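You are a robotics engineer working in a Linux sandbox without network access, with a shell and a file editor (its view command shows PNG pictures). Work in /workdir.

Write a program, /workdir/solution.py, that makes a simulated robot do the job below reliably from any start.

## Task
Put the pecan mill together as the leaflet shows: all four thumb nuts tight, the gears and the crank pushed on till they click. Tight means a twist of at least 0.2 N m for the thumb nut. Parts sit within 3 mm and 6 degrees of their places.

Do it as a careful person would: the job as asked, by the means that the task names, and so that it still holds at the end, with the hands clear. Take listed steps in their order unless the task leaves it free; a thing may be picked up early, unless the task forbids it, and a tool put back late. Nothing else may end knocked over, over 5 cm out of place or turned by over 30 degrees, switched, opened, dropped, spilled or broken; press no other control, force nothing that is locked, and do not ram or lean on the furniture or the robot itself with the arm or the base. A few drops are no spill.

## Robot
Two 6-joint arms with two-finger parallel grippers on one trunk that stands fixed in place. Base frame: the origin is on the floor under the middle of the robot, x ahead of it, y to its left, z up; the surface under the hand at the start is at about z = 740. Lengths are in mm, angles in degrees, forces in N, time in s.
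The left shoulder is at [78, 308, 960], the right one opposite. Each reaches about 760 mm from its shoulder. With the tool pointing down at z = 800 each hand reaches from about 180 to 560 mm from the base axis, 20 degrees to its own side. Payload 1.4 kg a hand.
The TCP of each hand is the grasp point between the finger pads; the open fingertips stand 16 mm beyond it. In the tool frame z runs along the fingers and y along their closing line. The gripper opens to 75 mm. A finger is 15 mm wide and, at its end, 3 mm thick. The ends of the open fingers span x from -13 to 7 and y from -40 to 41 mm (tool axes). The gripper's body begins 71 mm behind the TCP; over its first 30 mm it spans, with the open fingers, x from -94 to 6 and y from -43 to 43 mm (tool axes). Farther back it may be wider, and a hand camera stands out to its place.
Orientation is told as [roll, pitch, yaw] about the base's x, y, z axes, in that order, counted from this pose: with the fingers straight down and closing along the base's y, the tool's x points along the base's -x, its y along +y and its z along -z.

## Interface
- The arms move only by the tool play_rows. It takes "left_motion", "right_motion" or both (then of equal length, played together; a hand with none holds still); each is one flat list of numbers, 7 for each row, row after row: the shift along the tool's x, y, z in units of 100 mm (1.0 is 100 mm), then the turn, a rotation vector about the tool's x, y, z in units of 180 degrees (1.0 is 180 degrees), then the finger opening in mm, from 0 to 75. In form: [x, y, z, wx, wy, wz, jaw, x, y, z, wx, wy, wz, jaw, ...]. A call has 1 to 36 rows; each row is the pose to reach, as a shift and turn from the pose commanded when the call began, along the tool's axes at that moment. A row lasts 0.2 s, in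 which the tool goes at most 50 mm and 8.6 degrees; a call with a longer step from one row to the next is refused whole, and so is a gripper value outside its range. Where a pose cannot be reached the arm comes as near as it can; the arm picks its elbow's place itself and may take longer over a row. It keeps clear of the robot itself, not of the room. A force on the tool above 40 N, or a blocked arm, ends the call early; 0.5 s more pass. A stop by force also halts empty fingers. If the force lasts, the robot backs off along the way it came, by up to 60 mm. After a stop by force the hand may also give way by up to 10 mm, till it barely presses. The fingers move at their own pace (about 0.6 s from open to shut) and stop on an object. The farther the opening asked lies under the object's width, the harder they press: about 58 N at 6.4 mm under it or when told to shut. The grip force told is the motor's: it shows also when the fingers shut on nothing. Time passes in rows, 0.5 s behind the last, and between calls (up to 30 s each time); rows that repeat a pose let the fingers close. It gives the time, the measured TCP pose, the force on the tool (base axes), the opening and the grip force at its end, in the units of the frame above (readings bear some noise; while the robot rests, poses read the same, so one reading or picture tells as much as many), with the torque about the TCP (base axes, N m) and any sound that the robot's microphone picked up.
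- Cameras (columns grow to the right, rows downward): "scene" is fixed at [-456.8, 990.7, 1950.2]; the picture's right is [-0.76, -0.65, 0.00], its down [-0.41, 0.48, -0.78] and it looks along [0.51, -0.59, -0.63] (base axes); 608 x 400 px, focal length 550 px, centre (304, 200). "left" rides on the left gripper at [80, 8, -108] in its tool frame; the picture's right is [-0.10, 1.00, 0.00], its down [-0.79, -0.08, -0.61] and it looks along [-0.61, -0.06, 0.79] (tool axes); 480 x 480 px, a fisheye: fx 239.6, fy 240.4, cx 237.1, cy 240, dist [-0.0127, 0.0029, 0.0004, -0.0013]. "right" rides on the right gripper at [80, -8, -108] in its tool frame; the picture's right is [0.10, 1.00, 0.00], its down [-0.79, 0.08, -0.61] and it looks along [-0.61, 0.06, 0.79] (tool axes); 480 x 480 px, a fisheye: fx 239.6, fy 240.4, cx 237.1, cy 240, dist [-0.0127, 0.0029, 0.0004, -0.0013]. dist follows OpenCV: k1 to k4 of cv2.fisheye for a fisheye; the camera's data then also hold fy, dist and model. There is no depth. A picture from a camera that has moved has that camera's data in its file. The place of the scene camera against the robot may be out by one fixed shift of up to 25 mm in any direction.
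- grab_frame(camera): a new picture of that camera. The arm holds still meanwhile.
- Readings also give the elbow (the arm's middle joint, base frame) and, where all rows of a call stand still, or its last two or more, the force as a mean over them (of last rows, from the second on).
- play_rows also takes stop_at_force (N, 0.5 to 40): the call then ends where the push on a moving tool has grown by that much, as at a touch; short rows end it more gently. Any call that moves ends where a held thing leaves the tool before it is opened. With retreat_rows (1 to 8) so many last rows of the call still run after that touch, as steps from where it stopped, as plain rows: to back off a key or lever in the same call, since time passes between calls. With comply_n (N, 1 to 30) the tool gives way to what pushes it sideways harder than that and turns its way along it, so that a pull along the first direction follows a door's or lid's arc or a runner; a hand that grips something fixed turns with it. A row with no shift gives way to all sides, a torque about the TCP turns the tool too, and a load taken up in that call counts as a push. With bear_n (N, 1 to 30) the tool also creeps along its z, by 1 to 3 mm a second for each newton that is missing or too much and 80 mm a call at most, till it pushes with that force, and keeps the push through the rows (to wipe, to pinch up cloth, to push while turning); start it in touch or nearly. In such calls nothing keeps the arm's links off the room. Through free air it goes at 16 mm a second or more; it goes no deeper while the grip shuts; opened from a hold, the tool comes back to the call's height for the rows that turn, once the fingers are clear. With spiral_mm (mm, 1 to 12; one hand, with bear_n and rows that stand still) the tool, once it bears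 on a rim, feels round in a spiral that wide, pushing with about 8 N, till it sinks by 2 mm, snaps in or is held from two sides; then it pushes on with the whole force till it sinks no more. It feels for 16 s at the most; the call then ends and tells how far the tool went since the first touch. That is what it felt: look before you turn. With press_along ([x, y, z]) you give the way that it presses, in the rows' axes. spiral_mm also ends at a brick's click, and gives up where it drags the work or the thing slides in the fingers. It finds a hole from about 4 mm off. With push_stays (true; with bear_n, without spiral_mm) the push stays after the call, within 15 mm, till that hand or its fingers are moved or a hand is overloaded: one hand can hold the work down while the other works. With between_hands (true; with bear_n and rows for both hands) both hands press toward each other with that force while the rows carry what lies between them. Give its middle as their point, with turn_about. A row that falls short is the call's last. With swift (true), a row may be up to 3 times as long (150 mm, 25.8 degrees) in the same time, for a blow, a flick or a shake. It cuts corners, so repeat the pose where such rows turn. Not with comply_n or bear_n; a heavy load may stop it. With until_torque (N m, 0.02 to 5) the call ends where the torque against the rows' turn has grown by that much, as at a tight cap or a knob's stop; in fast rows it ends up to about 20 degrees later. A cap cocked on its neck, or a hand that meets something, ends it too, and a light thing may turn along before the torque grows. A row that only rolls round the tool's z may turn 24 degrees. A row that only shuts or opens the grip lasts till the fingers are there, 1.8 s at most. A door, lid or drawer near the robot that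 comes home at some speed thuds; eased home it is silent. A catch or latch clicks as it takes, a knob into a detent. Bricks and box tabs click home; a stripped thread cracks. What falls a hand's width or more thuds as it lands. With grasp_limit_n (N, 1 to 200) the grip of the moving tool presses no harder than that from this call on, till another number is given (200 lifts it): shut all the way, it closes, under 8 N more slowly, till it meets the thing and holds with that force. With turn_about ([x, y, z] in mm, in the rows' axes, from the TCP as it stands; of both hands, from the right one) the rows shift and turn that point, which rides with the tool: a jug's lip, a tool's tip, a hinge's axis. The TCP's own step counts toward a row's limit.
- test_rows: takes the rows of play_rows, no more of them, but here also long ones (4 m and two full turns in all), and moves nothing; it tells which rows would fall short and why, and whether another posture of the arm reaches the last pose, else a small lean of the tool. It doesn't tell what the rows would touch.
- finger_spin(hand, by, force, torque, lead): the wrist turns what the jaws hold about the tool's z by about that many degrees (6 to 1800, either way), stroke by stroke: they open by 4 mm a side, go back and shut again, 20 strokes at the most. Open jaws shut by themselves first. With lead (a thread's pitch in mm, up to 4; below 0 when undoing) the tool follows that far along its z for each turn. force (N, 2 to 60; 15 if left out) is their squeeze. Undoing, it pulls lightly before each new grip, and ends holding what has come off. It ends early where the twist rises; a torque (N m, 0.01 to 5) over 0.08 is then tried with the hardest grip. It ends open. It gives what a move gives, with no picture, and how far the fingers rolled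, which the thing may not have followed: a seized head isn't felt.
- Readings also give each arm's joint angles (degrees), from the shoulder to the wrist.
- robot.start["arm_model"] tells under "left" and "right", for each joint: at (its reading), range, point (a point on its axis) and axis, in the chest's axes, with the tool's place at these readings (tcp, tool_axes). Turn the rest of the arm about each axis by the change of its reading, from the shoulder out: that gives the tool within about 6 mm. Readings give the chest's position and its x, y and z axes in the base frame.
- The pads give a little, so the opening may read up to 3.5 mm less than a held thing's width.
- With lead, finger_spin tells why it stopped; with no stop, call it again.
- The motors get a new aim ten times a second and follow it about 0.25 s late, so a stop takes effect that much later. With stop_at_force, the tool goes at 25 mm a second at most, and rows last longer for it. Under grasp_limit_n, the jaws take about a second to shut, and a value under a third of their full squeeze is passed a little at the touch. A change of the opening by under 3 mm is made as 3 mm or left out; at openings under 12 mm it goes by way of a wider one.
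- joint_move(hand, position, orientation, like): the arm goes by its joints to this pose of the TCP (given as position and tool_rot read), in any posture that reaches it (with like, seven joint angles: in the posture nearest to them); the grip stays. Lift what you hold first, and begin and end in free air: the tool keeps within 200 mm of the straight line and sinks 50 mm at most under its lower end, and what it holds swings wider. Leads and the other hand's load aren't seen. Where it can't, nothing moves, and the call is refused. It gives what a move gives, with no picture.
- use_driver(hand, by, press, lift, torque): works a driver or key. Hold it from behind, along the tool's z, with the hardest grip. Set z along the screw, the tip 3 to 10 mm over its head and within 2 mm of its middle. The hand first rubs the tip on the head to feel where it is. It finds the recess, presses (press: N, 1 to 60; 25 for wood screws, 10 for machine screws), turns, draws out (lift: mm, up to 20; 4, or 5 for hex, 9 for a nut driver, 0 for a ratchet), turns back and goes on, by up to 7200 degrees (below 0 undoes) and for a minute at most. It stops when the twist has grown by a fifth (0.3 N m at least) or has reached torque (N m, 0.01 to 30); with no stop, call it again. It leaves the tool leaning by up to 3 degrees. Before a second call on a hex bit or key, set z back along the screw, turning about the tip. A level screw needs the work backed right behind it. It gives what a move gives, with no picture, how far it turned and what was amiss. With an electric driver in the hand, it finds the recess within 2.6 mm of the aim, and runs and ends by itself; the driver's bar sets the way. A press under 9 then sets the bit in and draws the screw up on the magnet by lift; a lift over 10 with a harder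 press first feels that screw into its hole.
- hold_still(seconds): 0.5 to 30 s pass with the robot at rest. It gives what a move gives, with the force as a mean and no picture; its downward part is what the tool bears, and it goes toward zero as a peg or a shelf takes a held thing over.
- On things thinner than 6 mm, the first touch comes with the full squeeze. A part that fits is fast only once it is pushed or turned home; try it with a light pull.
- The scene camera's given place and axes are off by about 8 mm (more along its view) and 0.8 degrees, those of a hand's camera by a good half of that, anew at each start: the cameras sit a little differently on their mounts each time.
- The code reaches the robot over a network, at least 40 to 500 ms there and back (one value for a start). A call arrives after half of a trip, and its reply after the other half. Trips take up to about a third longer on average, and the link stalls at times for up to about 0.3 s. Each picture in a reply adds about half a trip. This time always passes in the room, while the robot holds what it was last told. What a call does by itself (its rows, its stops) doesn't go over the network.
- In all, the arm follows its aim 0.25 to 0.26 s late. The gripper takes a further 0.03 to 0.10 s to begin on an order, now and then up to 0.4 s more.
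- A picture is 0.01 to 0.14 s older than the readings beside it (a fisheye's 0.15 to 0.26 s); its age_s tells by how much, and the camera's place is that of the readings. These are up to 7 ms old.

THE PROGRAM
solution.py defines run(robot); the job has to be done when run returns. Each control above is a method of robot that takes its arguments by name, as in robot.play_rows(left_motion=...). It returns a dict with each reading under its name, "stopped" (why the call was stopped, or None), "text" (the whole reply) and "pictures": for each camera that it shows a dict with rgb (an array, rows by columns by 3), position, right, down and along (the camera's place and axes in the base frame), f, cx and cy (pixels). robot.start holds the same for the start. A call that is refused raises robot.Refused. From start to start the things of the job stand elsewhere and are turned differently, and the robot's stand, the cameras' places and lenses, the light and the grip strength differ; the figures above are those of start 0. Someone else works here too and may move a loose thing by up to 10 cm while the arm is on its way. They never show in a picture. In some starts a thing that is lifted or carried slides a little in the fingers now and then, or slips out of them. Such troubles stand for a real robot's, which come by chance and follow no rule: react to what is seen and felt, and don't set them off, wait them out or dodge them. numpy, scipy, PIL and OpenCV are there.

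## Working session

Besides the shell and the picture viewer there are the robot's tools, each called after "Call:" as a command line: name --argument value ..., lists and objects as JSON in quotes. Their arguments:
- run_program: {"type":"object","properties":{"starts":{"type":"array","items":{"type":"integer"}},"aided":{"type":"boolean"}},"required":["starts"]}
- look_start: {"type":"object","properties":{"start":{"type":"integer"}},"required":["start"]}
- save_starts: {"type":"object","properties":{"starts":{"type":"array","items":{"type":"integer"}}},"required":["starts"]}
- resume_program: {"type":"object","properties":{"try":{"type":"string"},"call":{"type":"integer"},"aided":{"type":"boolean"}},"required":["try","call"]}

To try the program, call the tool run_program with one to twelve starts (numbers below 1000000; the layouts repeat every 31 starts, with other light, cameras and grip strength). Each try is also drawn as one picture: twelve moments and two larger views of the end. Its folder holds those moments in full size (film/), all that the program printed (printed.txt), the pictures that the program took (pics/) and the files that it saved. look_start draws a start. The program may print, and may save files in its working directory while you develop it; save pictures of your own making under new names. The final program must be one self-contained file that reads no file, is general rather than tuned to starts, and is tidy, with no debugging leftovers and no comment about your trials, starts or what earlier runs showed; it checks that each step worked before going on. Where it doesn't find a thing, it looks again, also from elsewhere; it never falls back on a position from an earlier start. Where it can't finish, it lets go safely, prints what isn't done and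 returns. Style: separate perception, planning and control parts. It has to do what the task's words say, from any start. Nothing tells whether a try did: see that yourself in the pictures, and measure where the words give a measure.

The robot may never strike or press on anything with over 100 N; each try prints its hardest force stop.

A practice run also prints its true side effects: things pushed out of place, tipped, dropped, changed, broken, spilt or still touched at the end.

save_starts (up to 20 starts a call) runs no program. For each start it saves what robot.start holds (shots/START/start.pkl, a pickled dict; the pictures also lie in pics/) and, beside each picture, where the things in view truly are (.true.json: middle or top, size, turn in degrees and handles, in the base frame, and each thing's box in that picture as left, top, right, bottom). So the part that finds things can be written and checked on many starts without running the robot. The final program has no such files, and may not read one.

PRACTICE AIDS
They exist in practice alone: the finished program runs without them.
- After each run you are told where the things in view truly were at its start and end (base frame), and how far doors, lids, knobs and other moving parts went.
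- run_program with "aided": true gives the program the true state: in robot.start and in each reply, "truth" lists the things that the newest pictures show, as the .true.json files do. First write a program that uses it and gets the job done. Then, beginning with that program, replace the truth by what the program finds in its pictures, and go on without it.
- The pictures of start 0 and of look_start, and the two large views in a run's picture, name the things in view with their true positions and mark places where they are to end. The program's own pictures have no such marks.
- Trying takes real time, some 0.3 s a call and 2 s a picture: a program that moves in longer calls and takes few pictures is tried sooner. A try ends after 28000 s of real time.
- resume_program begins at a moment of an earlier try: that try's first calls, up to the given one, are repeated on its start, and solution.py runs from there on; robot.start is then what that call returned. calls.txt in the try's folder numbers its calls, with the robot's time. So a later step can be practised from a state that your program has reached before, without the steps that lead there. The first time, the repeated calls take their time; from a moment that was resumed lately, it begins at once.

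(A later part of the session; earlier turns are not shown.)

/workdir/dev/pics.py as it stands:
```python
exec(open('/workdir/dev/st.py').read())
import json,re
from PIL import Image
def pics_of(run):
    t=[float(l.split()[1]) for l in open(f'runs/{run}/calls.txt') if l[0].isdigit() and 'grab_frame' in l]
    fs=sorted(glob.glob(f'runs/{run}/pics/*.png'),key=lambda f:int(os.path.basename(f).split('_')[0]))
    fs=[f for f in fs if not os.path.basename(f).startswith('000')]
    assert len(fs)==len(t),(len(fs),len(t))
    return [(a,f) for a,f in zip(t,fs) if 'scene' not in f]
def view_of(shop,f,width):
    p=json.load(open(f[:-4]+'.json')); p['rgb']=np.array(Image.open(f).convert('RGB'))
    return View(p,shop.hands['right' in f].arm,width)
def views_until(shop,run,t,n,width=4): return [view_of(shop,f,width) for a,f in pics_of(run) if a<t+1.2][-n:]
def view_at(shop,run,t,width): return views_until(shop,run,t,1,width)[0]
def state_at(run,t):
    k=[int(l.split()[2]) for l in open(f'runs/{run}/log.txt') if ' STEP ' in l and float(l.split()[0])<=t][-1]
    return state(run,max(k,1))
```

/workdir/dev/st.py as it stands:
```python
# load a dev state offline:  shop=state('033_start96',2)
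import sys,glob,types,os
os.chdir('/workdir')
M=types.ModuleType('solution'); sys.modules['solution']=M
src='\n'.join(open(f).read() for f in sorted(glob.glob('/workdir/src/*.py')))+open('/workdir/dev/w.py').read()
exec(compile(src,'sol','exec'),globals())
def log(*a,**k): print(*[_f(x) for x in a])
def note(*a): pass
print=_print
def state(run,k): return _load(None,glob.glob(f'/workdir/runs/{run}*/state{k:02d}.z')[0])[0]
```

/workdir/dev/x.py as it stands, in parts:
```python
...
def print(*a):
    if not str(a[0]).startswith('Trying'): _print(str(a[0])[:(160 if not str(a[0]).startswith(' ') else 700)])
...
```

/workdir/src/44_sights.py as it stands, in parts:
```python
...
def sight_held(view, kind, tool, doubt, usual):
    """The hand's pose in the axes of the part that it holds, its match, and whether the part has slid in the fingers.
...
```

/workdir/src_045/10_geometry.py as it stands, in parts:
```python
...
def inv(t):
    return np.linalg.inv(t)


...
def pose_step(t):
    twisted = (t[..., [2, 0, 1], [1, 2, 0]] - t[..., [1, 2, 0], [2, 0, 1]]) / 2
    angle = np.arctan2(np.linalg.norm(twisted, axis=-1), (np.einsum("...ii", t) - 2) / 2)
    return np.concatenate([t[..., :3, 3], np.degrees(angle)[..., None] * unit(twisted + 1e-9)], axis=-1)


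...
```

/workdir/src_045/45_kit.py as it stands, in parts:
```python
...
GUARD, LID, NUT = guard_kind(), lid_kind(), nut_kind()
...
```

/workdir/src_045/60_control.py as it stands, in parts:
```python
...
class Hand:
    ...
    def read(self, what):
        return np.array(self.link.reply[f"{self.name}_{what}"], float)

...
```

View /workdir/v/a.jpg

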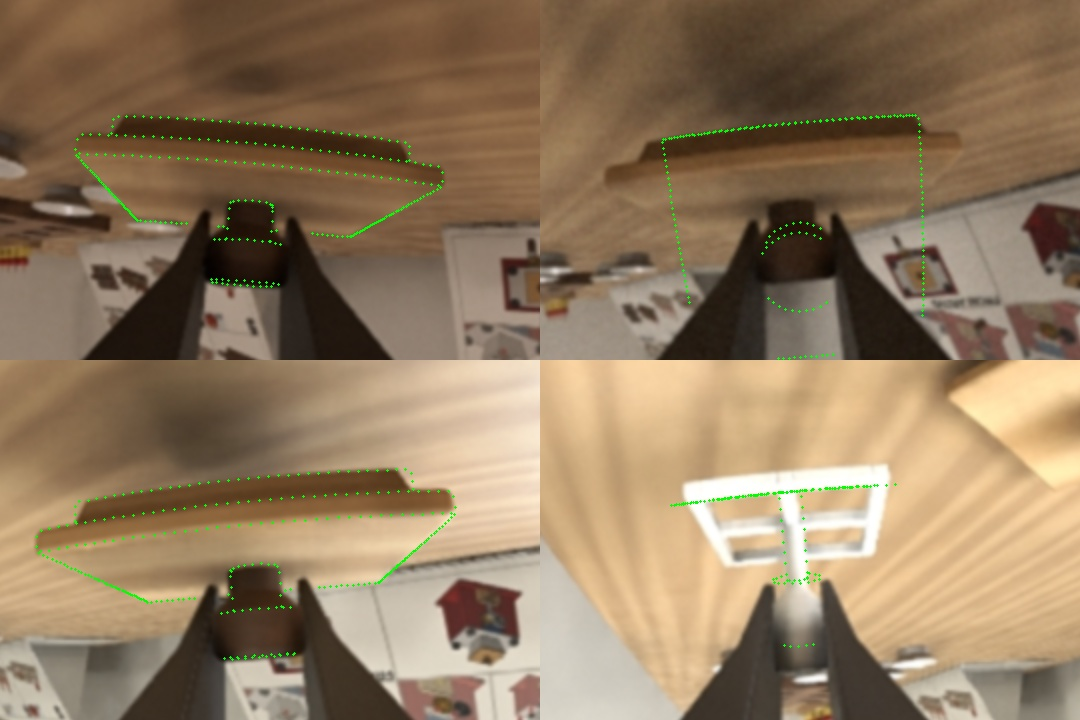

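```bash
cd /workdir; cat > /tmp/t1.py <<'EOF'
exec(open('/workdir/dev/pics.py').read())
for run,t,w,kind,zz in (('045_start177',2964,13.1,GUARD,-0.77),):
    shop=state_at(run,t); view=view_at(shop,run,t,w)
    for g in [g for g in kind.grips if abs(g.width-w)<4 and abs(g.tool[2,2]-zz)<0.02 and abs(g.tool[1,2])<0.01 and g.tool[0,2]>0]:
        tool,m,_=sight_held(view,kind,g.tool,1.0,0.0)
        r=sight_held(view,kind,g.tool,1.0,0.99)
        print(run,t,g.tool[:3,2].round(2),g.tool[:3,3].round(1),round(m,2),pose_step(inv(g.tool)@tool).round(1),'->',round(r[1],2),r[2],pose_step(inv(g.tool)@r[0]).round(1))
EOF
OMP_NUM_THREADS=1 python3 /tmp/t1.py; cat src/43_finder* src/54_millplan*
```

```text
045_start177 2964 [ 0.6  0.  -0.8] [-2.3  0.  35.1] 0.6 [-3.2 -0.2  4.  -0.1  3.   0.1] -> 0.63 True [ 0.4 -0.2  0.9 -0.1 -0.1 -0. ]
045_start177 2964 [ 0.6  0.  -0.8] [-5.9  0.  42.5] 0.42 [ 1.  -0.8  2.1  0.7  4.4 -1. ] -> 0.63 True [ 2.4 -0.2  8.9 -0.1 -0.1 -0. ]
# ---------------------------------------------------------------- perception: finding parts

PAINTS = ("grey", "silver", "black", "white", "blue", "brass", "brown", "wooden")
LAYERS = np.array([4.0, 13.0, 22.0, 31.0, 42.0])
CELL = 4.0


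def ramp(value, zero, one):
    return np.clip((value - zero) / (one - zero), 0, 1)


def paint_maps(view, window=np.s_[:, :]):
    """For each pixel and each of the paints, how well they agree: from 0 to 255."""
    light, red, blue = cv2.split(view.tint(window))
    rgb = np.float32(view.rgb[window]) + 8
    bluish = np.maximum(ramp(blue, 0.4, 0.55), ramp(rgb[..., 2] / rgb[..., 0], 1.1, 1.3) * ramp(red, -0.15, -0.25))
    grey = ramp(blue, 0.05, 0.15) * ramp(blue, 0.55, 0.42) * ramp(red, -0.01, -0.08)
    black = np.maximum(grey * ramp(light, 0.0, -0.35), ramp(light, -0.7, -1.1) * ramp(blue, -0.3, -0.1) * ramp(red, 0.25, 0.1))
    white = ramp(blue, 0.02, 0.11) * (1 - bluish) * ramp(red, 0.01, -0.05) * ramp(light, -0.7, -0.25)
    brown = ramp(red + 0.55 * blue, 0.02, 0.06) * ramp(light, -0.05, -0.2) * ramp(red, 0.35, 0.25) * ramp(blue, -0.2, -0.08)
    wooden = ramp(abs(light), 0.12, 0.35) * ramp(blue, 0.13, 0.06) * ramp(blue, -0.6, -0.4) * ramp(red, 0.4, 0.3)
    return np.uint8(255 * np.dstack([grey, grey, black, white, bluish, ramp(blue, -0.3, -0.55), brown, wooden]))


def sight_lines(view, screens, rim=0):
    """The pixels that are taken neither by the hand nor by the screens (shapes with their places on the bench)."""
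    mask, there = np.zeros_like(view.open_sight, np.uint8), inv(view.camera)
    for shape, place in screens:
        mask |= silhouette(view, shape, there @ place)
    return view.open_sight & (cv2.dilate(mask, np.ones((2 * rim + 1,) * 2)) == 0)


@lru_cache(maxsize=None)
def stencils(kind, rest):
    """For each turn of a lying part, weights on the cells round it: for its paints inside it, against them beside it."""
    place, period = (kind.rests + kind.tumbles)[rest]
    half = int(np.hypot(*apply(place, kind.shape.corners)[:, :2].T).max() / CELL) + 5
    grid = np.stack(np.meshgrid(*[CELL * np.arange(-half, half + 1)] * 2, LAYERS, indexing="ij"), axis=-1)
    coats = {paint: Shape([Piece(p.corners) for p in kind.shape.pieces if p.paint == paint])
             for paint in {p.paint for p in kind.shape.pieces} - {None}}
    found = {}
    for yaw in np.arange(0, max(period, 1), 15 if half < 22 else 10):
        points = apply(inv(spin(Z, yaw) @ place), grid.reshape(-1, 3))
        depths = {paint: coat.depth(points).reshape(grid.shape[:-1]) for paint, coat in coats.items()}
        depths, found[yaw] = {paint: depth for paint, depth in depths.items() if depth.min() < 1}, []
        for paint, depth in depths.items():
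            inside = ramp(depth, 1.5, -1.5)
            beside = (depth.min(axis=2, keepdims=True) > 7) & (depth < 15) & inside.any(axis=(0, 1))
            weights = (inside / inside.sum() - beside / beside.sum()) / len(depths)
            found[yaw] += [(PAINTS.index(paint), layer, np.float32(weights[..., layer]))
                           for layer in range(len(LAYERS)) if weights[..., layer].any()]
    return found


Guess = namedtuple("Guess", "score kind place usual")


class PaintVotes:
    """For cells above a stretch of the bench, the share of the pictures that show each paint there."""

    def __init__(self, views, screens, low=(100, -720), high=(900, 720)):
        self.grid = bench_grid(CELL, TABLE + LAYERS, low, high).astype(np.float32)
        votes, seen = np.zeros(self.grid.shape[:-1] + (len(PAINTS),), np.float32), np.float32(0.02)
        for view in views:
            points = apply(np.float32(inv(view.camera)), self.grid)
            pixels = view.project(points)
            weight = view.sample(pixels, np.uint8(sight_lines(view, screens)))
            weight *= (250 / np.linalg.norm(points, axis=-1)) ** 4
            votes += weight[..., None] * view.sample(pixels, paint_maps(view))
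            seen = seen + weight
        self.shares = np.ascontiguousarray((votes / (255 * seen[..., None])).transpose(3, 2, 0, 1))

    def guesses(self, kind, count, fallen):
        """The likeliest spots for a kind of part; for each the ways that it may lie there, the best first."""
        rests = kind.rests + kind.tumbles * fallen
        ways = [(rest, yaw) for rest in range(len(rests)) for yaw in stencils(kind, rest)]
        scores = np.array([sum(cv2.filter2D(self.shares[paint, layer], -1, weights)
                               for paint, layer, weights in stencils(kind, rest)[yaw]) for rest, yaw in ways])
        best = scores.max(axis=0)
        peaks = np.argwhere((best >= cv2.dilate(best, np.ones((9, 9)))) & (best > 0.1))
        for i, j in peaks[np.argsort(-best[tuple(peaks.T)])[:count]]:
            near = np.s_[max(i - 4, 0):i + 5, max(j - 4, 0):j + 5]
            spots = self.grid[near][:, :, 0, :2].reshape(-1, 2)
            guesses = [Guess(score[near].max(), kind, flat_pose(*spots[score[near].argmax()], yaw, TABLE) @ rests[rest].place, rest == 0)
                       for (rest, yaw), score in zip(ways, scores)]
            yield sorted((g for g in guesses if g.score > 0.6 * best[i, j]), key=lambda g: -g.score)


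def screens_for(view, things):
    there = inv(view.camera)
    return [view.hand] + [(shape, there @ place, 1.0) for shape, place in things]


def near_things(things, spot, reach=170):
    return [(shape, place) for shape, place in things if np.linalg.norm(apply(place, shape.centre) - spot) < shape.radius + reach]


def best_views(views, shape, place, things, count):
    """The pictures that show a thing the largest and least hidden."""
    points = apply(place, shape.centre + 0.6 * (shape.corners[::len(shape.corners) // 8] - shape.centre))
    rated = []
    for view in views:
        camera = view.camera
        clear = view.sample(view.project(apply(inv(camera), points)), np.uint8(view.open_sight))[:] > 0
        for screen, at in things:
            clear &= ~screen.hides(apply(inv(at), points), apply(inv(at), camera[:3, 3]), 3.0)
        rated.append(clear.mean() ** 2 / np.linalg.norm(camera[:3, 3] - points.mean(axis=0)))
    return [views[k] for k in np.argsort(rated)[::-1][:count] if rated[k] > 1 / 900]


def paint_match(view, shape, place, screens):
    """By how much more a shape's paints show within its outline than round it."""
    whole = silhouette(view, shape, place)
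    window = cv2.dilate(whole, np.ones((13, 13)))
    x, y, w, h = cv2.boundingRect(window)
    crop, sight = np.s_[y:y + h, x:x + w], view.open_sight.copy()
    for screen, at, _ in screens[1:]:
        sight &= (silhouette(view, screen, at) == 0) | (at[2, 3] > place[2, 3])
    around = (window > cv2.dilate(whole, np.ones((5, 5))))[crop] & sight[crop]
    if not around.any():
        return 0.0
    maps, matches = paint_maps(view, crop) / 255, []
    for paint in {p.paint for p in shape.pieces} - {None}:
        within = (silhouette(view, shape, place, [p for p in shape.pieces if p.paint == paint]) & sight)[crop] > 0
        if within.any():
            shown = maps[..., PAINTS.index(paint)]
            matches.append(shown[within].mean() - shown[around].mean())
    return np.mean(matches or [0.0])


Find = namedtuple("Find", "score kind place sightings likeness", defaults=((), 0.0))


def measure(kind, start, views, screens, calibration):
    """Fits a lying part in several pictures at once, and rates how well it matches them: above 1 is a match."""
    shape, place = kind.shape, start
    doubts = [calibration.doubt(view, start) for view in views]
    for reach, sideways, yaw in ((9, 6, 6), (4, 1.5, 1.5)):
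        loose = bench_doubt(place, sideways, min(sideways, kind.lift), yaw)
        fits = [search_shape(view, shape, inv(view.camera) @ place, doubt + loose, hidden, reach)
                for view, doubt, hidden in zip(views, doubts, screens)]
        measures = [(view.camera @ fit.place, (fit_noise(fit) + doubt) / (fit.score + 0.01) ** 2)
                    for view, fit, doubt in zip(views, fits, doubts)]
        place = merge(start, bench_doubt(start, 20, kind.lift, 20, 0.02), measures)
        if np.mean(sorted(fit.score for fit in fits)[-3:]) < 0.55 * kind.pass_mark:
            return Find(0.0, kind, start)
    matches = np.array(sorted((fit.score, paint_match(view, shape, fit.place, hidden)) for view, fit, hidden in zip(views, fits, screens)))
    score = matches[-3:].mean(axis=0) @ (1, 0.3) / kind.pass_mark
    return Find(score, kind, place, list(zip(views, fits)), matches.mean(axis=0).sum() if kind.small else score)


def examine(guesses, views, things, calibration):
    """Tries the ways that a part may lie at a spot against the edges in the best pictures."""
    kind, spot = guesses[0].kind, guesses[0].place
    things = near_things(things, spot[:3, 3])
    views = best_views(views, kind.shape, spot, things, 5)
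    if len(views) < 2:
        return Find(0.0, kind, spot)
    screens = [screens_for(view, things) for view in views]

    def promise(guess):
        return 0.5 * guess.score + 0.05 * guess.usual + np.mean([
            likely_shifts(view, kind.shape, inv(view.camera) @ guess.place, hidden, 9, 1)[0][1]
            for view, hidden in zip(views[:3], screens)])

    rivals, finds = sorted(guesses[:60 if kind.small else 24], key=promise, reverse=True) if len(guesses) > 1 else guesses, []
    while rivals and len(finds) < (7 if kind.small else 3 + len(kind.tumbles) // 2) and (not finds or finds[0][0].score > 0):
        finds.append((measure(kind, rivals[0].place, views, screens, calibration), rivals[0]))
        rivals = [g for g in rivals if gap(g.place, finds[-1][1].place @ kind.turns)[1].min() > 40]
    likest = max(finds, key=lambda tried: tried[0].likeness * (1 + (0.02 if kind.small else 0.04) * tried[1].usual))[0]
    return likest._replace(score=max(find.score for find, _ in finds))


def overlaps(kind, place, things):
    core = apply(place, kind.shape.centre + 0.7 * (kind.balls[:, :3] - kind.shape.centre))
    return any(np.mean(shape.depth(apply(inv(at), core)) < 7) > 0.3 for shape, at in near_things(things, place[:3, 3], 60))


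def find_parts(kind, count, fallen, votes, views, things, calibration):
    """Up to so many matches or near matches for a kind of part, apart from the things that are known."""
    finds = []
    for guesses in votes.guesses(kind, 8 + 4 * count, fallen):
        taken = things + [(kind.shape, find.place) for find in finds if find.score > 1.08]
        if len(taken) == len(things) + count:
            break
        if not overlaps(kind, guesses[0].place, taken):
            finds.append(examine(guesses, views, taken, calibration))
    chosen = []
    for find in sorted(finds, key=lambda find: -find.score):
        if find.score > 0.75 and not overlaps(kind, find.place, things + [(kind.shape, other.place) for other in chosen]):
            chosen.append(find)
    return chosen[:count]


def bare_share(views, screens):
    """For each cell of the bench, the share of the pictures that show nothing there but wood or the screens."""
    grid = bench_grid(CELL)[:, :, 0]
    votes = seen = 0.1
    for view in views:
        light, red, blue = cv2.split(view.tint(np.s_[:, :]))
        rough = cv2.morphologyEx(light, cv2.MORPH_GRADIENT, np.ones((3, 3)))
        bare = ramp(rough, 0.22, 0.12) * ramp(abs(blue + 0.05), 0.2, 0.13) * ramp(abs(red + 0.5 * blue), 0.07, 0.04)
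        points = apply(inv(view.camera), grid)
        pixels = view.project(points)
        weight = view.sample(pixels, np.uint8(sight_lines(view, screens, 5))) * np.minimum(1, 330 / np.linalg.norm(points, axis=-1)) ** 4
        votes, seen = votes + weight * view.sample(pixels, cv2.erode(bare, np.ones((3, 3)))), seen + weight
    return votes / seen
# ---------------------------------------------------------------- planning: where the mill should stand

Shove = namedtuple("Shove", "way in_the_way kept_free")
BASE = Shape([box((-100, 100), (-76, 64), (0, FLOOR))])
LANE = Shape([box((-45, 45), (-190, -76), (0, FLOOR))])  # where the catch box is brought in
HARD_SEATS = [*WHITE_SEATS, *ROLLER_SEATS, *PRESS_SEATS, BOX_PUSH, BOX_START, *BLUE_SEATS, *NUT_SEATS]


def first_seat(kind):
    return BOX_START if kind is BOX else next(seat for seat in LEAFLET if seat.kind is kind)


def within_reach(arms, mill, limit, done):
    """True if the hands get at all seats but those that are done, with some room to spare before the chest."""
    def obstacles(seat):
        return [(ROBOT, shift(x=10))] + before(seat, mill)[1:]

    done = [*done, BOX_START, BOX_PUSH] if BOX_SEAT in done else done
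    return (all(seat_costs(arms, seat, mill, obstacles(seat))[:, seat.kind.handy | (seat.kind is CRANK)].min()
                - grip_costs(seat.kind)[seat.serving].min() < limit for seat in HARD_SEATS if seat not in done)
            and all(plan_sweep(arms, seat, mill, obstacles(seat)).arm for seat in NUT_SEATS if PRESS_SEATS[0] not in done))


def stranded(arms, bench, mill, parts):
    """Those of some loose parts that the mill, standing at a place, will keep the hands from when their turn comes."""
    return [part for part in parts if gap(part.place, mill)[0] < 300
            and not any_picks(arms, part, before(first_seat(part.kind), mill) + bench.cradles)]


def hemmed_in(arms, bench):
    """The loose parts that the hands would reach, but for the mill."""
    return [part for part in bench.loose if gap(part.place, bench.mill)[0] < 300
            and not any_picks(arms, part, bench.obstacles(*bench.loose)) and any_picks(arms, part, [(ROBOT, np.eye(4))] + bench.cradles)]


def plan_aside(arms, bench, holds, mill, kept_free, least=1.0):
    """Where to lay a part that must not stay where it is, with the mill to stand at a place."""
    part = holds[0].part
    seat = first_seat(part.kind)
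    onward = np.minimum(seat_costs(arms, seat, mill, before(seat, mill)), np.where(part.kind.handy, 6, np.inf))
    room = bench.room([part], kept_free)
    for clutter in (bench.clutter, []):
        obstacles = bench.obstacles(part) + before(seat, mill)[1:] + clutter
        put = plan_rest(arms, holds, onward, room, (part.place[:2, 3] + (380, 0)) / 2, obstacles, least)
        if put.hold:
            return put
    return NO_PUT


def stretch(mills):
    """By how much the mill stands too far from the shoulders, or its front too near the chest or averted, at a rough count."""
    def spans(*places):
        return np.array([[(mills @ place)[:, :2, 3] - arm_base(side)[:2] for place in places] for side in SIGNS])

    far = np.linalg.norm(spans(*[seat.place for seat in WHITE_SEATS + ROLLER_SEATS]), axis=-1).min(axis=0).max(axis=0)
    studs, front = spans(*[seat.place for seat in NUT_SEATS]), spans(shift(y=-300))[:, 0]
    behind = np.sum(unit(studs) * mills[:, :2, 0], axis=-1) * np.sign(STUDS)[:, :1]
    nuts = (np.linalg.norm(studs, axis=-1) - np.interp(behind, (-0.5, 0, 0.5), (600, 545, 475))).min(axis=0).max(axis=0)
    facing = np.sum(unit(front) * mills[:, :2, 1], axis=-1).max(axis=0)
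    return np.max([far - 525, nuts, 4 * (138 - front[0, :, 0]), -900 * (facing + 0.5), 4 * (350 - mills[:, 0, 3])], axis=0)


def flat_ways(start, goal):
    """Ways over the bench between two places: shifting and turning at once, or one after the other."""
    step, angle = goal[:3, 3] - start[:3, 3], wrap(yaw_of(goal) - yaw_of(start))
    shares = np.linspace(0, 1, int(np.linalg.norm(step) / 20 + abs(angle) / 10) + 2)
    late, early = np.clip(2 * shares - 1, 0, 1), np.clip(2 * shares, 0, 1)
    for shifts, turns in ((shares, shares), (early, late), (late, early)):
        way = np.tile(start, (len(shares), 1, 1))
        way[:, :3, 3] += shifts[:, None] * step
        way[:, :3, :3] = Rotation.from_rotvec(np.radians(angle * turns)[:, None] * Z).as_matrix() @ start[:3, :3]
        yield way


def flat_distance(shape, places, points):
    """For each place of an oblong shape, the distance of points on the bench from it."""
    local = (points - places[:, None, :2, 3]) @ places[:, :2, :2]
    return np.maximum(shape.corners[:, :2].min(0) - local, local - shape.corners[:, :2].max(0)).max(axis=-1)


def shoves(bench, goals, covered):
    """For each goal of the mill that nothing fixed bars, the cheapest way there with the parts that lie in it."""
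    barred = np.any([footprint(cradle) for cradle in bench.cradles] + [covered], axis=0)
    brink = distance_transform_edt(~bench.top) > 24 / CELL
    rims = [cells & ~cv2.erode(np.uint8(cells), np.ones((3, 3))).astype(bool) for cells in (barred, brink)]
    groups = [CELLS[rim][::2] for rim in rims] + [apply(part.place, part.kind.balls[::8, :3])[:, :2] for part in bench.loose]
    points, owner = np.vstack(groups), np.repeat(np.arange(len(groups)), [len(group) for group in groups])
    near = np.linalg.norm(points - bench.mill[:2, 3], axis=1) < 480
    points, owner = points[near], owner[near]
    needed = np.minimum(12, flat_distance(BASE, bench.mill[None], points)[0] - 2)
    in_lane = ~np.isin(owner, [1] + [2 + k for k, part in enumerate(bench.loose) if part.kind is BOX])
    for index, goal in enumerate(goals):
        lane = set(owner[in_lane & (flat_distance(LANE, goal[None], points)[0] < np.where(owner, 6, -6))])
        options = []
        for way in flat_ways(bench.mill, goal) if 0 not in lane else ():
            hit = lane | set(owner[flat_distance(BASE, way, points).min(axis=0) < needed])
            if not hit & ({0, 1} | {2 + k for k, part in enumerate(bench.loose) if part in bench.fixed}):
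                options.append((index, way, [bench.loose[k - 2] for k in hit]))
        if options:
            yield min(options, key=lambda option: len(option[2]))


def coverings(covered):
    """The cells that do not look bare: all of them, those in large patches, which cannot be mere glare, and none."""
    _, labels, patches, _ = cv2.connectedComponentsWithStats(np.uint8(covered))
    return covered, covered & (patches[labels, cv2.CC_STAT_AREA] * CELL ** 2 > 2000), covered & False


def shove_along(way, in_the_way):
    swept = [footprint((BASE, a), (BASE, b)) for a, b in zip(way, way[1:])] + [footprint((LANE, way[-1]))]
    return Shove(way, in_the_way, np.any(swept, axis=0))


def plan_shove(arms, bench, goal, drags):
    """A way for the mill to where the hands reach all its seats; it may also stay. After some drags to a goal, near it will do."""
    if goal is not None:
        far, wide = gap(bench.mill, goal)
        limit = 2.4 + 1.1 * drags if far > 6 or wide > 3 else 8
        there = far < 14 + 2 * drags and wide < 6 and within_reach(arms, bench.mill, limit, bench.seated)
        for covered in coverings(bench.covered):
            for _, way, in_the_way in shoves(bench, np.array([bench.mill, goal][not there:]), covered):
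                return shove_along(way, in_the_way)
    goals = np.array([bench.mill] + [flat_pose(x, y, yaw, TABLE) for x in range(360, 500, 15) for y in range(-250, 270, 25)
                                     for yaw in range(-225, 50, 15)])
    far, wide = gap(bench.mill, goals)
    costs = (far + wide > 0) + far / 150 + wide / 60 + np.maximum(stretch(goals) + 20, 0) / 20
    costs += sum(5 * (np.add(*gap(place, goals) * np.array([[1], [2]])) < 60) for place in bench.shunned)
    order = np.argsort(np.where(stretch(goals) < 20, costs, np.inf))[:1300]
    every, large, none = coverings(bench.covered)
    awkward = hemmed_in(arms, bench) + [part for part in bench.loose if part.kind in ROLLERS]
    for covered, limit, wary in ((every, 2.4, True), (large, 2.4, True), (large, 5, True), (large, 5, False), (none, 5, False)):
        options = sorted(shoves(bench, goals[order], covered), key=lambda option: costs[order[option[0]]] + 0.8 * len(option[2]))
        for _, way, in_the_way in options[:20]:
            if within_reach(arms, way[-1], limit, bench.seated) and not (wary and stranded(arms, bench, way[-1], awkward)):
                return shove_along(way, in_the_way)
    return None


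def plan_drag(arms, bench, way, clutter):
    """The arm and the grip that take the mill the farthest along a way, and how many of its places that covers."""
    best, obstacles = (np.inf, None, None, 0), [(ROBOT, np.eye(4))] + bench.things(*bench.seated)[1:] + clutter
    tools = np.array([grip.tool for grip in MILL.grips])
    tipping = max(abs(unit((inv(a) @ b)[:3, 3])[1]) for a, b in zip(way, way[1:])) * (tools[:, 2, 3] - 112) / 8
    for arm in arms:
        costs = strain(arm, backed(way[0] @ tools, (0, 20, 50)), 30, bench.obstacles() + clutter) + grip_costs(MILL)
        for count in range(2, len(way) + 1):
            step = np.concatenate([(way[count - 2] @ tools)[:, None], backed(way[count - 1] @ tools, (0, 45))], axis=1)
            costs = np.maximum(costs, strain(arm, step, 30, obstacles, 4.0) + grip_costs(MILL))
            rating = (costs + tipping).min() - 10 * count / len(way)
            if rating < best[0]:
                best = rating, arm, MILL.grips[(costs + tipping).argmin()], count
    return best[1:]
```

```bash
cd /workdir; cat src/48_bench* src/62_shop*; grep -h "confirm hopper lid\|confirm finger guard" runs/04[2-5]*/log.txt | cut -c7-140 | sort | awk '{print}' | head -90
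```

```text
# ---------------------------------------------------------------- planning: what is known of the bench

CELLS = bench_grid(CELL)[:, :, 0, :2]


def cell_of(points):
    index = np.round((points[..., :2] - CELLS[0, 0]) / CELL).astype(int)
    return tuple(np.clip(index[..., k], 0, CELLS.shape[k] - 1) for k in (0, 1))


def footprint(*things):
    """The cells within the convex outline of shapes at their places."""
    rows, columns = cell_of(np.vstack([apply(place, shape.corners) for shape, place in things]))
    return cv2.fillConvexPoly(np.zeros(CELLS.shape[:2], np.uint8), cv2.convexHull(np.int32(np.c_[columns, rows])), 1) > 0


def opened(cells, size):
    return cv2.morphologyEx(np.uint8(cells), cv2.MORPH_OPEN, np.ones((size, size))) > 0


class Clutter:
    """Whatever else stands on the bench, as an obstacle. Wide things are taken to rise away from the robot."""

    def __init__(self, covered):
        height = np.float32(opened(covered, 9))[::2, ::2]
        for row in range(1, len(height)):
            height[row] *= min(1, row) * np.minimum(height[row - 1] + 4 * CELL, 270)
        levels = np.arange(1, 330, 2 * CELL)
        self.distance = np.float16(2 * CELL * distance_transform_edt(height[..., None] < levels) - CELL)
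        self.corners = np.array([[*CELLS[0, 0], TABLE], [*CELLS[-1, -1], TABLE + 270]])

    def depth(self, points):
        rows, columns = cell_of(points)
        levels = np.clip(np.round((points[:, 2] - TABLE) / (2 * CELL)).astype(int), 0, self.distance.shape[2] - 1)
        return self.distance[rows // 2, columns // 2, levels]


def grounded(kind, place):
    """A measured place of a part, raised if it has the part sunk in the bench."""
    return shift(z=max(0.0, TABLE - apply(place, kind.shape.corners)[:, 2].min())) @ place


class Part:
    def __init__(self, kind, place, tried=()):
        self.kind, self.place = kind, grounded(kind, place)
        self.tried = tried  # tool poses at which a part of its kind has not been taken well
        self.put_back = 0  # how often it has been laid down again for want of a sure hold

    @property
    def doubt(self):
        return bench_doubt(self.place, 6, self.kind.lift, 4)

    @property
    def strikes(self):
        return sum(gap(tool, self.place)[0] < 70 for tool in self.tried)

    def shunned(self, tools):
        """What some tool poses cost for being like those that have been tried."""
        return sum(4 * (np.add(*gap(tool, tools)) < 22) for tool in self.tried)


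class Bench:
    """The mill's place, the places of its seated parts in its axes, the loose parts, and what else takes up room."""

    def __init__(self, mill):
        self.mill, self.seated, self.turned, self.loose, self.cradles = mill, {}, {}, [], []
        self.fixed, self.shunned = [], []  # parts that cannot be moved aside, and places of the mill that have not served
        self.spurned, self.handled = [], set()  # arms and grips that have not served, and kinds that may have fallen
        self.tried = defaultdict(list)
        self.covered, self.top, self.clutter = np.zeros(CELLS.shape[:2], bool), np.zeros(CELLS.shape[:2], bool), []

    def add(self, kind, place):
        self.loose.append(Part(kind, place, self.tried[kind]))
        if kind in ROLLERS and place[2, 3] > TABLE + 23.5:
            self.cradles.append((CRADLE, flat_pose(*place[:2, 3], heading(place[:3, 1]) - 90, place[2, 3])))
            self.match_rollers()

    def match_rollers(self):
        """Rollers that share a cradle point the same way, which the silver one's long shaft shows best."""
        pair = [part for kind in ROLLERS for part in self.loose if part.kind is kind and part.place[2, 3] > TABLE + 23.5]
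        if len(pair) == 2 and pair[0].place[:3, 1] @ pair[1].place[:3, 1] < -0.9:
            pair[0].place = pair[0].place @ spin(Z, 180)

    def lacking(self, *held):
        """How many parts of each kind are not accounted for."""
        known = [thing.kind for thing in [*self.loose, *self.seated, *held]]
        return {kind: count - known.count(kind) for kind, count in KIT.items() if count > known.count(kind)}

    def things(self, *without):
        """Shapes with their places, but for some loose parts or seats."""
        return ([(FRAME, self.mill)] + self.cradles
                + [(seat.kind.shape, self.mill @ place) for seat, place in self.seated.items() if seat not in without]
                + [(part.kind.shape, part.place) for part in self.loose if part not in without])

    def obstacles(self, *without):
        return [(ROBOT, np.eye(4))] + self.things(*without)

    def chart(self, bare):
        """Takes note of the cells that do not look bare. Between and behind the known things there surely is bench."""
        things = self.things()
        self.top |= footprint(*things, *[(shape, shift(150, 100 * i) @ place) for shape, place in things for i in SIGNS])
        self.covered = opened(~bare, 2)
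        self.clutter = [(Clutter(self.covered & ~footprint(*things)), np.eye(4))]

    def room(self, without=(), kept_free=False):
        """For each cell the distance to the nearest thing; the bench is taken to end just beyond its sure part."""
        taken = self.covered | kept_free | (distance_transform_edt(~self.top) > 12 / CELL)
        for thing in self.things(*without):
            taken |= footprint(thing)
        return CELL * distance_transform_edt(~taken)
# ---------------------------------------------------------------- control: getting about and looking round

UNKNOWN = [(ROBOT, np.eye(4)), (Shape([box((-500, 1500), (-900, 900), (700, OVERHEAD - 30))]), np.eye(4))]
SLIM = 4.0  # the opening at which the fingers hide the least


class Shop:
    """Both hands, and what they know of the bench."""

    def __init__(self, robot):
        self.link = Link(robot)
        self.hands = [Hand(self.link, name) for name in SIDES]
        self.arms = [hand.arm for hand in self.hands]
        self.calibration, self.bench, self.chance = Calibration(self.arms), None, np.random.default_rng(0)

    def hand(self, arm):
        return self.hands[self.arms.index(arm)]

    def other(self, hand):
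        return self.hands[hand is self.hands[0]]

    def lacking(self):
        return self.bench.lacking(*[hand.hold for hand in self.hands if hand.hold])

    @staticmethod
    def balls(hand, jaw=None):
        """Balls round a hand and what it holds, in tool axes; also with the fingers at another opening."""
        narrow, wide = sorted((round(hand.width), round(hand.width if jaw is None else jaw)))
        held = [carried(inv(hand.hold.grip.tool), hand.hold.kind.balls)] if hand.hold else []
        return np.vstack([hand_balls(wide), hand_balls(narrow)[:60 * (wide > narrow + 8):3], *held])

    def body(self, hand):
        return arm_body(hand.side, hand.joints, hand.tool, self.balls(hand))

    def go(self, hand, goal, jaw=None):
        """Takes a hand round all that is known to a pose or to joint angles. If it meets something, it backs off."""
        if hand.jaw == 0 and not hand.hold:
            hand.release(hand.width + 12)
        start, goal = hand.goal, hand.arm.joints(goal) if goal.ndim == 2 else goal
        obstacles = (self.bench.obstacles() if self.bench else UNKNOWN) + [self.body(self.other(hand))]
        for clutter in (self.bench.clutter if self.bench else [], []) if leeway(goal) > -2 else ():
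            way, lack = route(hand.arm, start, goal, self.balls(hand, jaw), obstacles + clutter, hand.bumps, self.chance, bool(hand.hold))
            if lack > 15: log("  route lacks", round(lack), way is not None and len(way), bool(clutter))  #D
            if way is not None:
                try:
                    return hand.travel(way, jaw, max(35 - lack, 14))
                except Stopped as stop:
                    if "left the tool" not in str(stop):
                        hand.retrace([start, *way])
                    raise
        raise NoWay(f"the {hand.name} hand finds no way")

    def park(self, hand):
        if abs(hand.goal - PARK).max() > 5:
            self.go(hand, PARK)

    def call(self, arm):
        """The hand of an arm, with the other one out of its way."""
        hand = self.hand(arm)
        self.park(self.other(hand))
        return hand

    def vantages(self, hand, spot, outlook, screens):
        """Joint positions, well clear of all that is known, at which a hand sees a spot past some screens."""
        choices = lookouts(hand.arm, spot, outlook)
        tools, obstacles = hand.arm.tool(choices), self.bench.obstacles() + self.bench.clutter
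        obstacles += [self.body(other) for other in self.hands if other.hold]
        clear = np.isfinite(strain(hand.arm, tools[:, None], OPEN, obstacles, 4.0))
        clear &= clearance(carried(tools, hand_balls(OPEN)), obstacles) > 25
        for shape, place in screens:
            target = apply(inv(place), [spot])
            if shape.depth(target)[0] > 5 and shape.radius > 50:
                clear[clear] = [not shape.hides(target, eye, 4.0)[0] for eye in (inv(place) @ tools[clear] @ hand.arm.mount)[:, :3, 3]]
        return choices[clear]

    def gaze(self, hand, spot, count, outlook=GAZE):
        """Up to so many pictures of a spot, one after the other, from unlike sides."""
        if self.bench:
            choices = self.vantages(hand, spot, outlook, self.bench.things() if spot[2] < TABLE + 140 else [])
        else:
            choices = lookouts(hand.arm, spot, outlook._replace(lowest=OVERHEAD))
        for joints in spread_out(choices, [*SURVEY, *hand.lookouts[-9:]], min(count, len(choices))):
            hand.lookouts.append(joints)
            try:
                self.go(self.call(hand.arm), joints, SLIM)
            except (Stopped, NoWay):
                continue
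            yield hand.look()

    def gaze_near(self, spot, count, outlook=GAZE):
        """Pictures of a spot by the free hand that is nearer to it, and by the other if these are too few."""
        hands = sorted((hand for hand in self.hands if not hand.hold), key=lambda hand: -hand.side * spot[1])
        return islice((view for hand in hands for view in self.gaze(hand, spot, count, outlook)), count)

    def overview(self):
        views = []
        for hand in self.hands:
            if not hand.hold:
                for joints in SURVEY:
                    self.go(self.call(hand.arm), joints, SLIM)
                    views.append(hand.look())
        return views

    def fit_mounts(self, start):
        """Finds how the cameras sit on the hands."""
        views = []
        for hand in self.hands:
            own = [View(start["pictures"][hand.name], hand.arm, hand.width)]
            hand.travel([PARK], OPEN)
            own.append(hand.look())
            hand.arm.mount = inv(max((fit_mount(view) for view in own), key=lambda fit: fit.score).place)
            views += own
        return views

    def locate_mill(self, views):
        """Finds the frame from closer pictures of where some pictures show red, or of where it was. These are added to them."""
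        for count in (4, 7):
            spot = spot_mill(views)[0] if views else self.bench.mill[:3, 3]
            target = spot + (TOP if self.bench else 90) * Z
            close = [view for hand in self.hands if not hand.hold for view in self.gaze(hand, target, count)]
            views += close
            mill = find_mill(close, spot, self.calibration) if close else None
            if mill:
                return mill
        raise Trouble("the mill's frame is not to be found")

    def survey(self):
        """Finds the frame, the parts and the free room on the bench."""
        views = self.fit_mounts(self.link.robot.start) + self.overview()
        mill = self.locate_mill(views)
        finds, doubtful = take_stock(views, KIT, Bench(mill.place), self.calibration)
        places = settle(finds, self.calibration)
        self.bench = Bench(mill.place)
        for find, place in zip(finds, places):
            self.bench.add(find.kind, place)
        log("stock", self.bench.mill[:2, 3], round(yaw_of(self.bench.mill)), "lacking", [k.name for k in self.lacking()], [a.errors for a in self.arms])  #D
        self.chart(views)
        if self.lacking():
            self.search(doubtful, views)
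            self.chart(views)

    def chart(self, views):
        self.bench.chart(bare_share(views, self.bench.things() + [(CHEST, np.eye(4))]) > 0.5)

    def search(self, spots, views=None):
        """Looks for the lacking parts: at some spots, and then wherever the pictures show the least."""
        views, around = ([], spots[0] if spots else None) if views is None else (views, None)
        for attempt, mark in enumerate((1.0, 0.96, 0.91, 0.85)):
            if attempt == 2 and around is not None or not (spots or views):
                views, around = views + self.overview(), None
            for spot in spots[:2]:
                views += self.gaze_near(np.r_[spot[:2], TABLE + 10], 3, CLOSE if attempt else GAZE)
            for spot in list(least_seen(views, self.bench, 2, around)) if attempt or around is None else ():
                views += self.gaze_near(spot, 3)
            finds, spots = take_stock(views, self.lacking(), self.bench, self.calibration, around, mark=mark)
            for find in finds:
                self.bench.add(find.kind, self.inspect(find) if find.kind.tumbles and find.kind in self.bench.handled else find.place)
            log("search", attempt, len(views), [(f.kind.name, f.place[:3, 3].round(), round(f.score, 2)) for f in finds], "doubtful", np.round(spots))  #D
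            if not self.lacking():
                return

    def inspect(self, find):
        """The place of a found part by pictures from close by and low down, which tell better how it lies."""
        spot = apply(find.place, find.kind.shape.centre)
        views = list(self.gaze_near(spot, 4, SIDELONG))
        views += self.gaze_near(spot, 5 - len(views), CLOSE._replace(distances=(170, 220)))
        finds = take_stock(views, {find.kind: 1}, self.bench, self.calibration, spot, 70)[0] if len(views) > 2 else []
        log("  inspect", len(views), [(f.place[:3, 3], f.place[:3, 2] * 10, round(f.score, 2)) for f in [find, *finds]], true_all(self, find.kind))  #D
        for view in views[:3]: note(view, "inspect", ((finds or [find])[0].kind.shape, inv(view.camera) @ (finds or [find])[0].place, [view.hand]))  #D
        return (finds or [find])[0].place

    def look_at_mill(self, hand, view, sideways=3.0, yaw=1.0):
        """The mill's place as a hand sees it from where it is, which is what counts for that hand's next moves."""
        held = [(hand.hold.kind.shape, hand.tool @ inv(hand.hold.grip.tool))] if hand.hold else []
        mill, match = sight_mill(view, self.bench, self.calibration, held, sideways, yaw)
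        log("  mill", hand.name, round(match, 2), pose_step(inv(self.bench.mill) @ mill))  #D
        if match < 0.4:
            raise MillAstray("the mill is not where it was")
        far, wide = gap(upright(mill), self.bench.mill)
        if far > 6 or wide > 2.5:
            self.bench.mill = upright(mill)
        return mill
  confirm finger guard 0.0 [0.0 -0.0 -0.0 0.0 0.0 0.0] [TRUE [[0.6 2.4 177.0] 0 0 [895.0 940.0]]]
  confirm finger guard 0.62 [0.2 1.6 1.1 -2.6 1.1 -0.0] [TRUE [[-0.4 1.4 177.0] 89 0 [895.0 940.0]]]
  confirm finger guard 0.73 [-0.3 -1.6 -1.5 -0.5 0.1 -0.4] [TRUE [[0.9 1.3 177.0] -89 0 [895.0 940.0]]]
  confirm finger guard 0.73 [-1.1 -0.8 -1.9 -1.1 0.1 -2.2] [TRUE [[1.1 0.9 177.0] 89 0 [895.0 940.0]]]
  confirm finger guard 0.75 [-0.1 1.7 -0.9 -1.0 1.4 -1.4] [TRUE [[0.6 2.4 177.0] 0 0 [895.0 940.0]]]
  confirm finger guard 0.99 [-0.1 0.0 -1.7 -1.1 0.1 0.0] [TRUE [[1.6 0.7 177.0] 91 0 [895.0 940.0]]]
  confirm finger guard 1.08 [-0.4 1.6 -2.2 1.0 1.4 -0.0] [TRUE [[-1.0 1.0 177.0] 0 0 [895.0 940.0]]]
  confirm finger guard 1.08 [0.9 -1.7 -1.2 -1.1 -1.6 0.0] [TRUE [[-0.1 -1.0 177.0] -89 0 [895.0 940.0]]]
  confirm finger guard 1.11 [-0.2 -0.9 -1.8 -1.8 1.8 0.0] [TRUE [[0.4 3.0 177.0] 90 0 [895.0 940.0]]]
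  confirm finger guard 1.11 [-0.4 0.1 -2.0 -0.4 0.7 -0.0] [TRUE [[-0.1 1.7 177.0] -91 0 [895.0 940.0]]]
  confirm finger guard 1.12 [-0.1 -0.1 -1.5 0.3 -1.1 -0.0] [TRUE [[0.7 2.0 177.0] 89 0 [895.0 940.0]]]
  confirm finger guard 1.13 [-0.1 -0.5 -2.1 -0.5 3.7 0.0] [TRUE [[-0.2 -0.4 177.0] -179 0 [895.0 940.0]]]
  confirm finger guard 1.13 [0.5 -1.0 -1.5 -0.5 0.6 0.0] [TRUE [[1.0 2.0 177.0] -1 0 [895.0 940.0]]]
  confirm finger guard 1.15 [-0.3 -0.8 -1.8 -1.7 0.3 0.0] [TRUE [[1.5 2.5 177.0] -90 0 [895.0 940.0]]]
  confirm finger guard 1.16 [-0.1 -0.9 -1.7 -1.0 0.4 0.0] [TRUE [[0.4 1.8 177.0] 89 0 [895.0 940.0]]]
  confirm finger guard 1.17 [-0.2 1.5 -1.7 0.7 0.9 -0.0] [TRUE [[-0.3 2.7 177.0] 90 0 [895.0 940.0]]]
  confirm finger guard 1.18 [-0.5 0.2 -2.0 -0.2 0.4 -0.0] [TRUE [[0.9 3.0 177.0] -91 0 [895.0 940.0]]]
  confirm finger guard 1.18 [-0.6 -0.8 -2.0 -0.5 0.3 0.0] [TRUE [[1.7 0.7 177.0] -90 0 [895.0 940.0]]]
  confirm finger guard 1.19 [-0.1 -0.2 -1.4 -1.4 0.4 0.0] [TRUE [[-0.4 1.0 177.0] -90 0 [895.0 940.0]]]
  confirm finger guard 1.19 [-0.1 0.3 -1.3 1.1 0.6 -0.0] [TRUE [[1.1 2.6 177.0] -179 0 [895.0 940.0]]]
  confirm finger guard 1.19 [-0.2 0.9 -1.7 1.4 -0.0 -0.0] [TRUE [[0.1 0.2 177.0] 90 0 [895.0 940.0]]]
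  confirm finger guard 1.21 [-0.4 1.5 -1.9 1.2 -0.1 -0.0] [TRUE [[1.4 -1.1 177.0] -90 0 [895.0 940.0]]]
  confirm finger guard 1.21 [-0.7 0.7 -1.5 0.8 1.8 -0.0] [TRUE [[-0.9 2.0 177.0] 0 0 [895.0 940.0]]]
  confirm finger guard 1.22 [-0.7 0.7 -2.5 1.6 2.3 -0.0] [TRUE [[0.7 0.9 177.0] 179 0 [895.0 940.0]]]
  confirm finger guard 1.22 [0.2 -1.1 -1.3 -0.0 -0.4 0.0] [TRUE [[0.2 3.0 177.0] -90 0 [895.0 940.0]]]
  confirm finger guard 1.24 [-0.2 -1.2 -1.9 -2.4 -1.6 -0.0] [TRUE [[1.7 0.8 177.0] 91 0 [895.0 940.0]]]
  confirm finger guard 1.24 [-0.3 1.0 -1.7 1.4 -0.4 -0.0] [TRUE [[0.9 1.3 177.0] -90 0 [895.0 940.0]]]
  confirm finger guard 1.24 [-1.2 -0.6 -2.6 -1.5 -1.4 -0.0] [TRUE [[-1.5 1.6 177.0] 90 0 [895.0 940.0]]]
  confirm finger guard 1.25 [-0.1 0.0 -1.9 1.2 0.3 -0.0] [TRUE [[0.1 1.7 177.0] -90 0 [895.0 940.0]]]
  confirm finger guard 1.25 [-0.2 0.4 -1.6 -0.1 0.6 -0.0] [TRUE [[0.2 0.1 177.0] -89 0 [895.0 940.0]]]
  confirm finger guard 1.25 [-0.2 0.6 -1.6 0.6 0.8 -0.0] [TRUE [[-0.3 1.0 177.0] -180 0 [895.0 940.0]]]
  confirm finger guard 1.25 [-0.3 0.3 -1.9 0.1 -0.3 -0.0] [TRUE [[0.1 1.1 177.0] -90 0 [895.0 940.0]]]
  confirm hopper lid 0.91 [-0.1 1.4 -0.8 -0.2 -1.1 -1.5] [TRUE [[15.7 -0.4 226.0] 90 7 [943.0 988.0]]]
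  confirm hopper lid 1.03 [0.0 0.5 -0.2 -1.2 -0.3 -1.1] [TRUE [[0.3 1.0 221.0] -180 0 [943.0 979.0]]]
  confirm hopper lid 1.07 [-0.2 -0.4 -0.7 0.4 0.5 -1.0] [TRUE [[-0.7 2.0 221.0] 178 0 [943.0 979.0]]]
  confirm hopper lid 1.11 [0.1 0.5 -0.2 -0.4 -0.2 0.5] [TRUE [[-0.0 1.0 221.0] -180 0 [943.0 979.0]]]
  confirm hopper lid 1.12 [0.1 0.4 -0.4 0.6 0.5 -0.2] [TRUE [[0.6 -0.5 221.0] 90 0 [943.0 979.0]]]
  confirm hopper lid 1.12 [0.2 -0.9 -0.4 -0.1 0.8 -0.3] [TRUE [[0.7 0.9 221.0] 89 0 [943.0 979.0]]]
  confirm hopper lid 1.12 [0.3 -0.4 2.1 -0.7 5.6 -0.7] [TRUE [[-2.8 0.6 225.0] -89 5 [943.0 987.0]]]
  confirm hopper lid 1.13 [1.1 -0.3 -0.5 -0.4 0.4 0.1] [TRUE [[-0.3 2.1 221.0] -180 0 [943.0 979.0]]]
  confirm hopper lid 1.14 [-0.1 1.0 -1.2 -0.1 0.5 -0.0] [TRUE [[0.0 3.0 221.0] -91 0 [943.0 979.0]]]
  confirm hopper lid 1.15 [-0.3 -0.4 -0.3 -0.8 0.3 -0.9] [TRUE [[1.4 1.7 221.0] -91 0 [943.0 979.0]]]
  confirm hopper lid 1.17 [0.0 -0.4 -1.1 0.4 0.8 0.4] [TRUE [[0.4 1.8 221.0] 179 0 [943.0 979.0]]]
  confirm hopper lid 1.17 [0.1 -0.6 -0.5 -0.0 0.1 0.3] [TRUE [[1.6 0.7 221.0] -179 0 [943.0 979.0]]]
  confirm hopper lid 1.18 [-0.0 -0.9 -0.8 0.0 1.1 0.7] [TRUE [[1.5 1.6 221.0] -180 0 [943.0 979.0]]]
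  confirm hopper lid 1.18 [1.4 0.3 -1.8 0.6 0.2 0.4] [TRUE [[-0.1 -0.0 221.0] -89 0 [943.0 979.0]]]
  confirm hopper lid 1.19 [-0.1 0.1 -1.3 0.5 1.1 -0.4] [TRUE [[0.6 1.0 221.0] 90 0 [943.0 979.0]]]
  confirm hopper lid 1.19 [-0.3 0.6 -0.6 0.6 0.3 0.1] [TRUE [[-0.9 2.0 221.0] -180 0 [943.0 979.0]]]
  confirm hopper lid 1.2 [0.3 -0.7 -0.0 -0.0 -0.6 0.2] [TRUE [[1.9 2.7 221.0] 1 0 [943.0 979.0]]]
  confirm hopper lid 1.21 [0.1 -0.9 -0.8 0.0 0.5 0.5] [TRUE [[-0.3 2.7 221.0] -90 0 [943.0 979.0]]]
  confirm hopper lid 1.23 [0.3 -0.0 -0.1 0.2 0.9 0.1] [TRUE [[-1.8 0.7 221.0] 0 0 [943.0 979.0]]]
  confirm hopper lid 1.23 [0.5 0.6 -0.7 0.1 1.0 0.0] [TRUE [[0.9 -0.1 221.0] 179 0 [943.0 979.0]]]
  confirm hopper lid 1.23 [0.8 -0.0 -1.0 -0.2 0.6 0.6] [TRUE [[-0.8 3.0 221.0] 90 0 [943.0 979.0]]]
  confirm hopper lid 1.25 [0.2 0.7 -0.2 -0.4 0.4 0.8] [TRUE [[-0.5 1.0 221.0] 91 0 [943.0 979.0]]]
  confirm hopper lid 1.26 [0.0 -0.4 -0.5 0.0 0.3 0.8] [TRUE [[0.9 2.0 221.0] -90 0 [943.0 979.0]]]
  confirm hopper lid 1.26 [0.1 -0.6 -0.6 0.2 0.3 -0.6] [TRUE [[1.7 0.8 221.0] 0 0 [943.0 979.0]]]
  confirm hopper lid 1.27 [-0.0 0.9 -0.8 -0.2 0.5 1.0] [TRUE [[-1.5 1.5 221.0] 90 0 [943.0 979.0]]]
  confirm hopper lid 1.27 [0.1 0.0 -0.5 -0.3 0.5 -0.2] [TRUE [[-0.0 -0.4 221.0] -90 0 [943.0 979.0]]]
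  confirm hopper lid 1.29 [0.2 0.0 -0.4 -0.0 -0.0 -0.1] [TRUE [[2.0 2.4 221.0] 0 0 [943.0 979.0]]]
  confirm hopper lid 1.32 [0.2 -0.2 -0.4 -0.0 0.9 -1.0] [TRUE [[0.8 0.9 221.0] 179 0 [943.0 979.0]]]
  confirm hopper lid 1.33 [0.2 0.4 -0.5 0.1 -0.3 -0.5] [TRUE [[1.5 2.5 221.0] -180 0 [943.0 979.0]]]
  confirm hopper lid 1.39 [0.1 -0.4 -0.4 -0.1 0.1 -0.3] [TRUE [[0.6 1.1 221.0] 89 0 [943.0 979.0]]]
```

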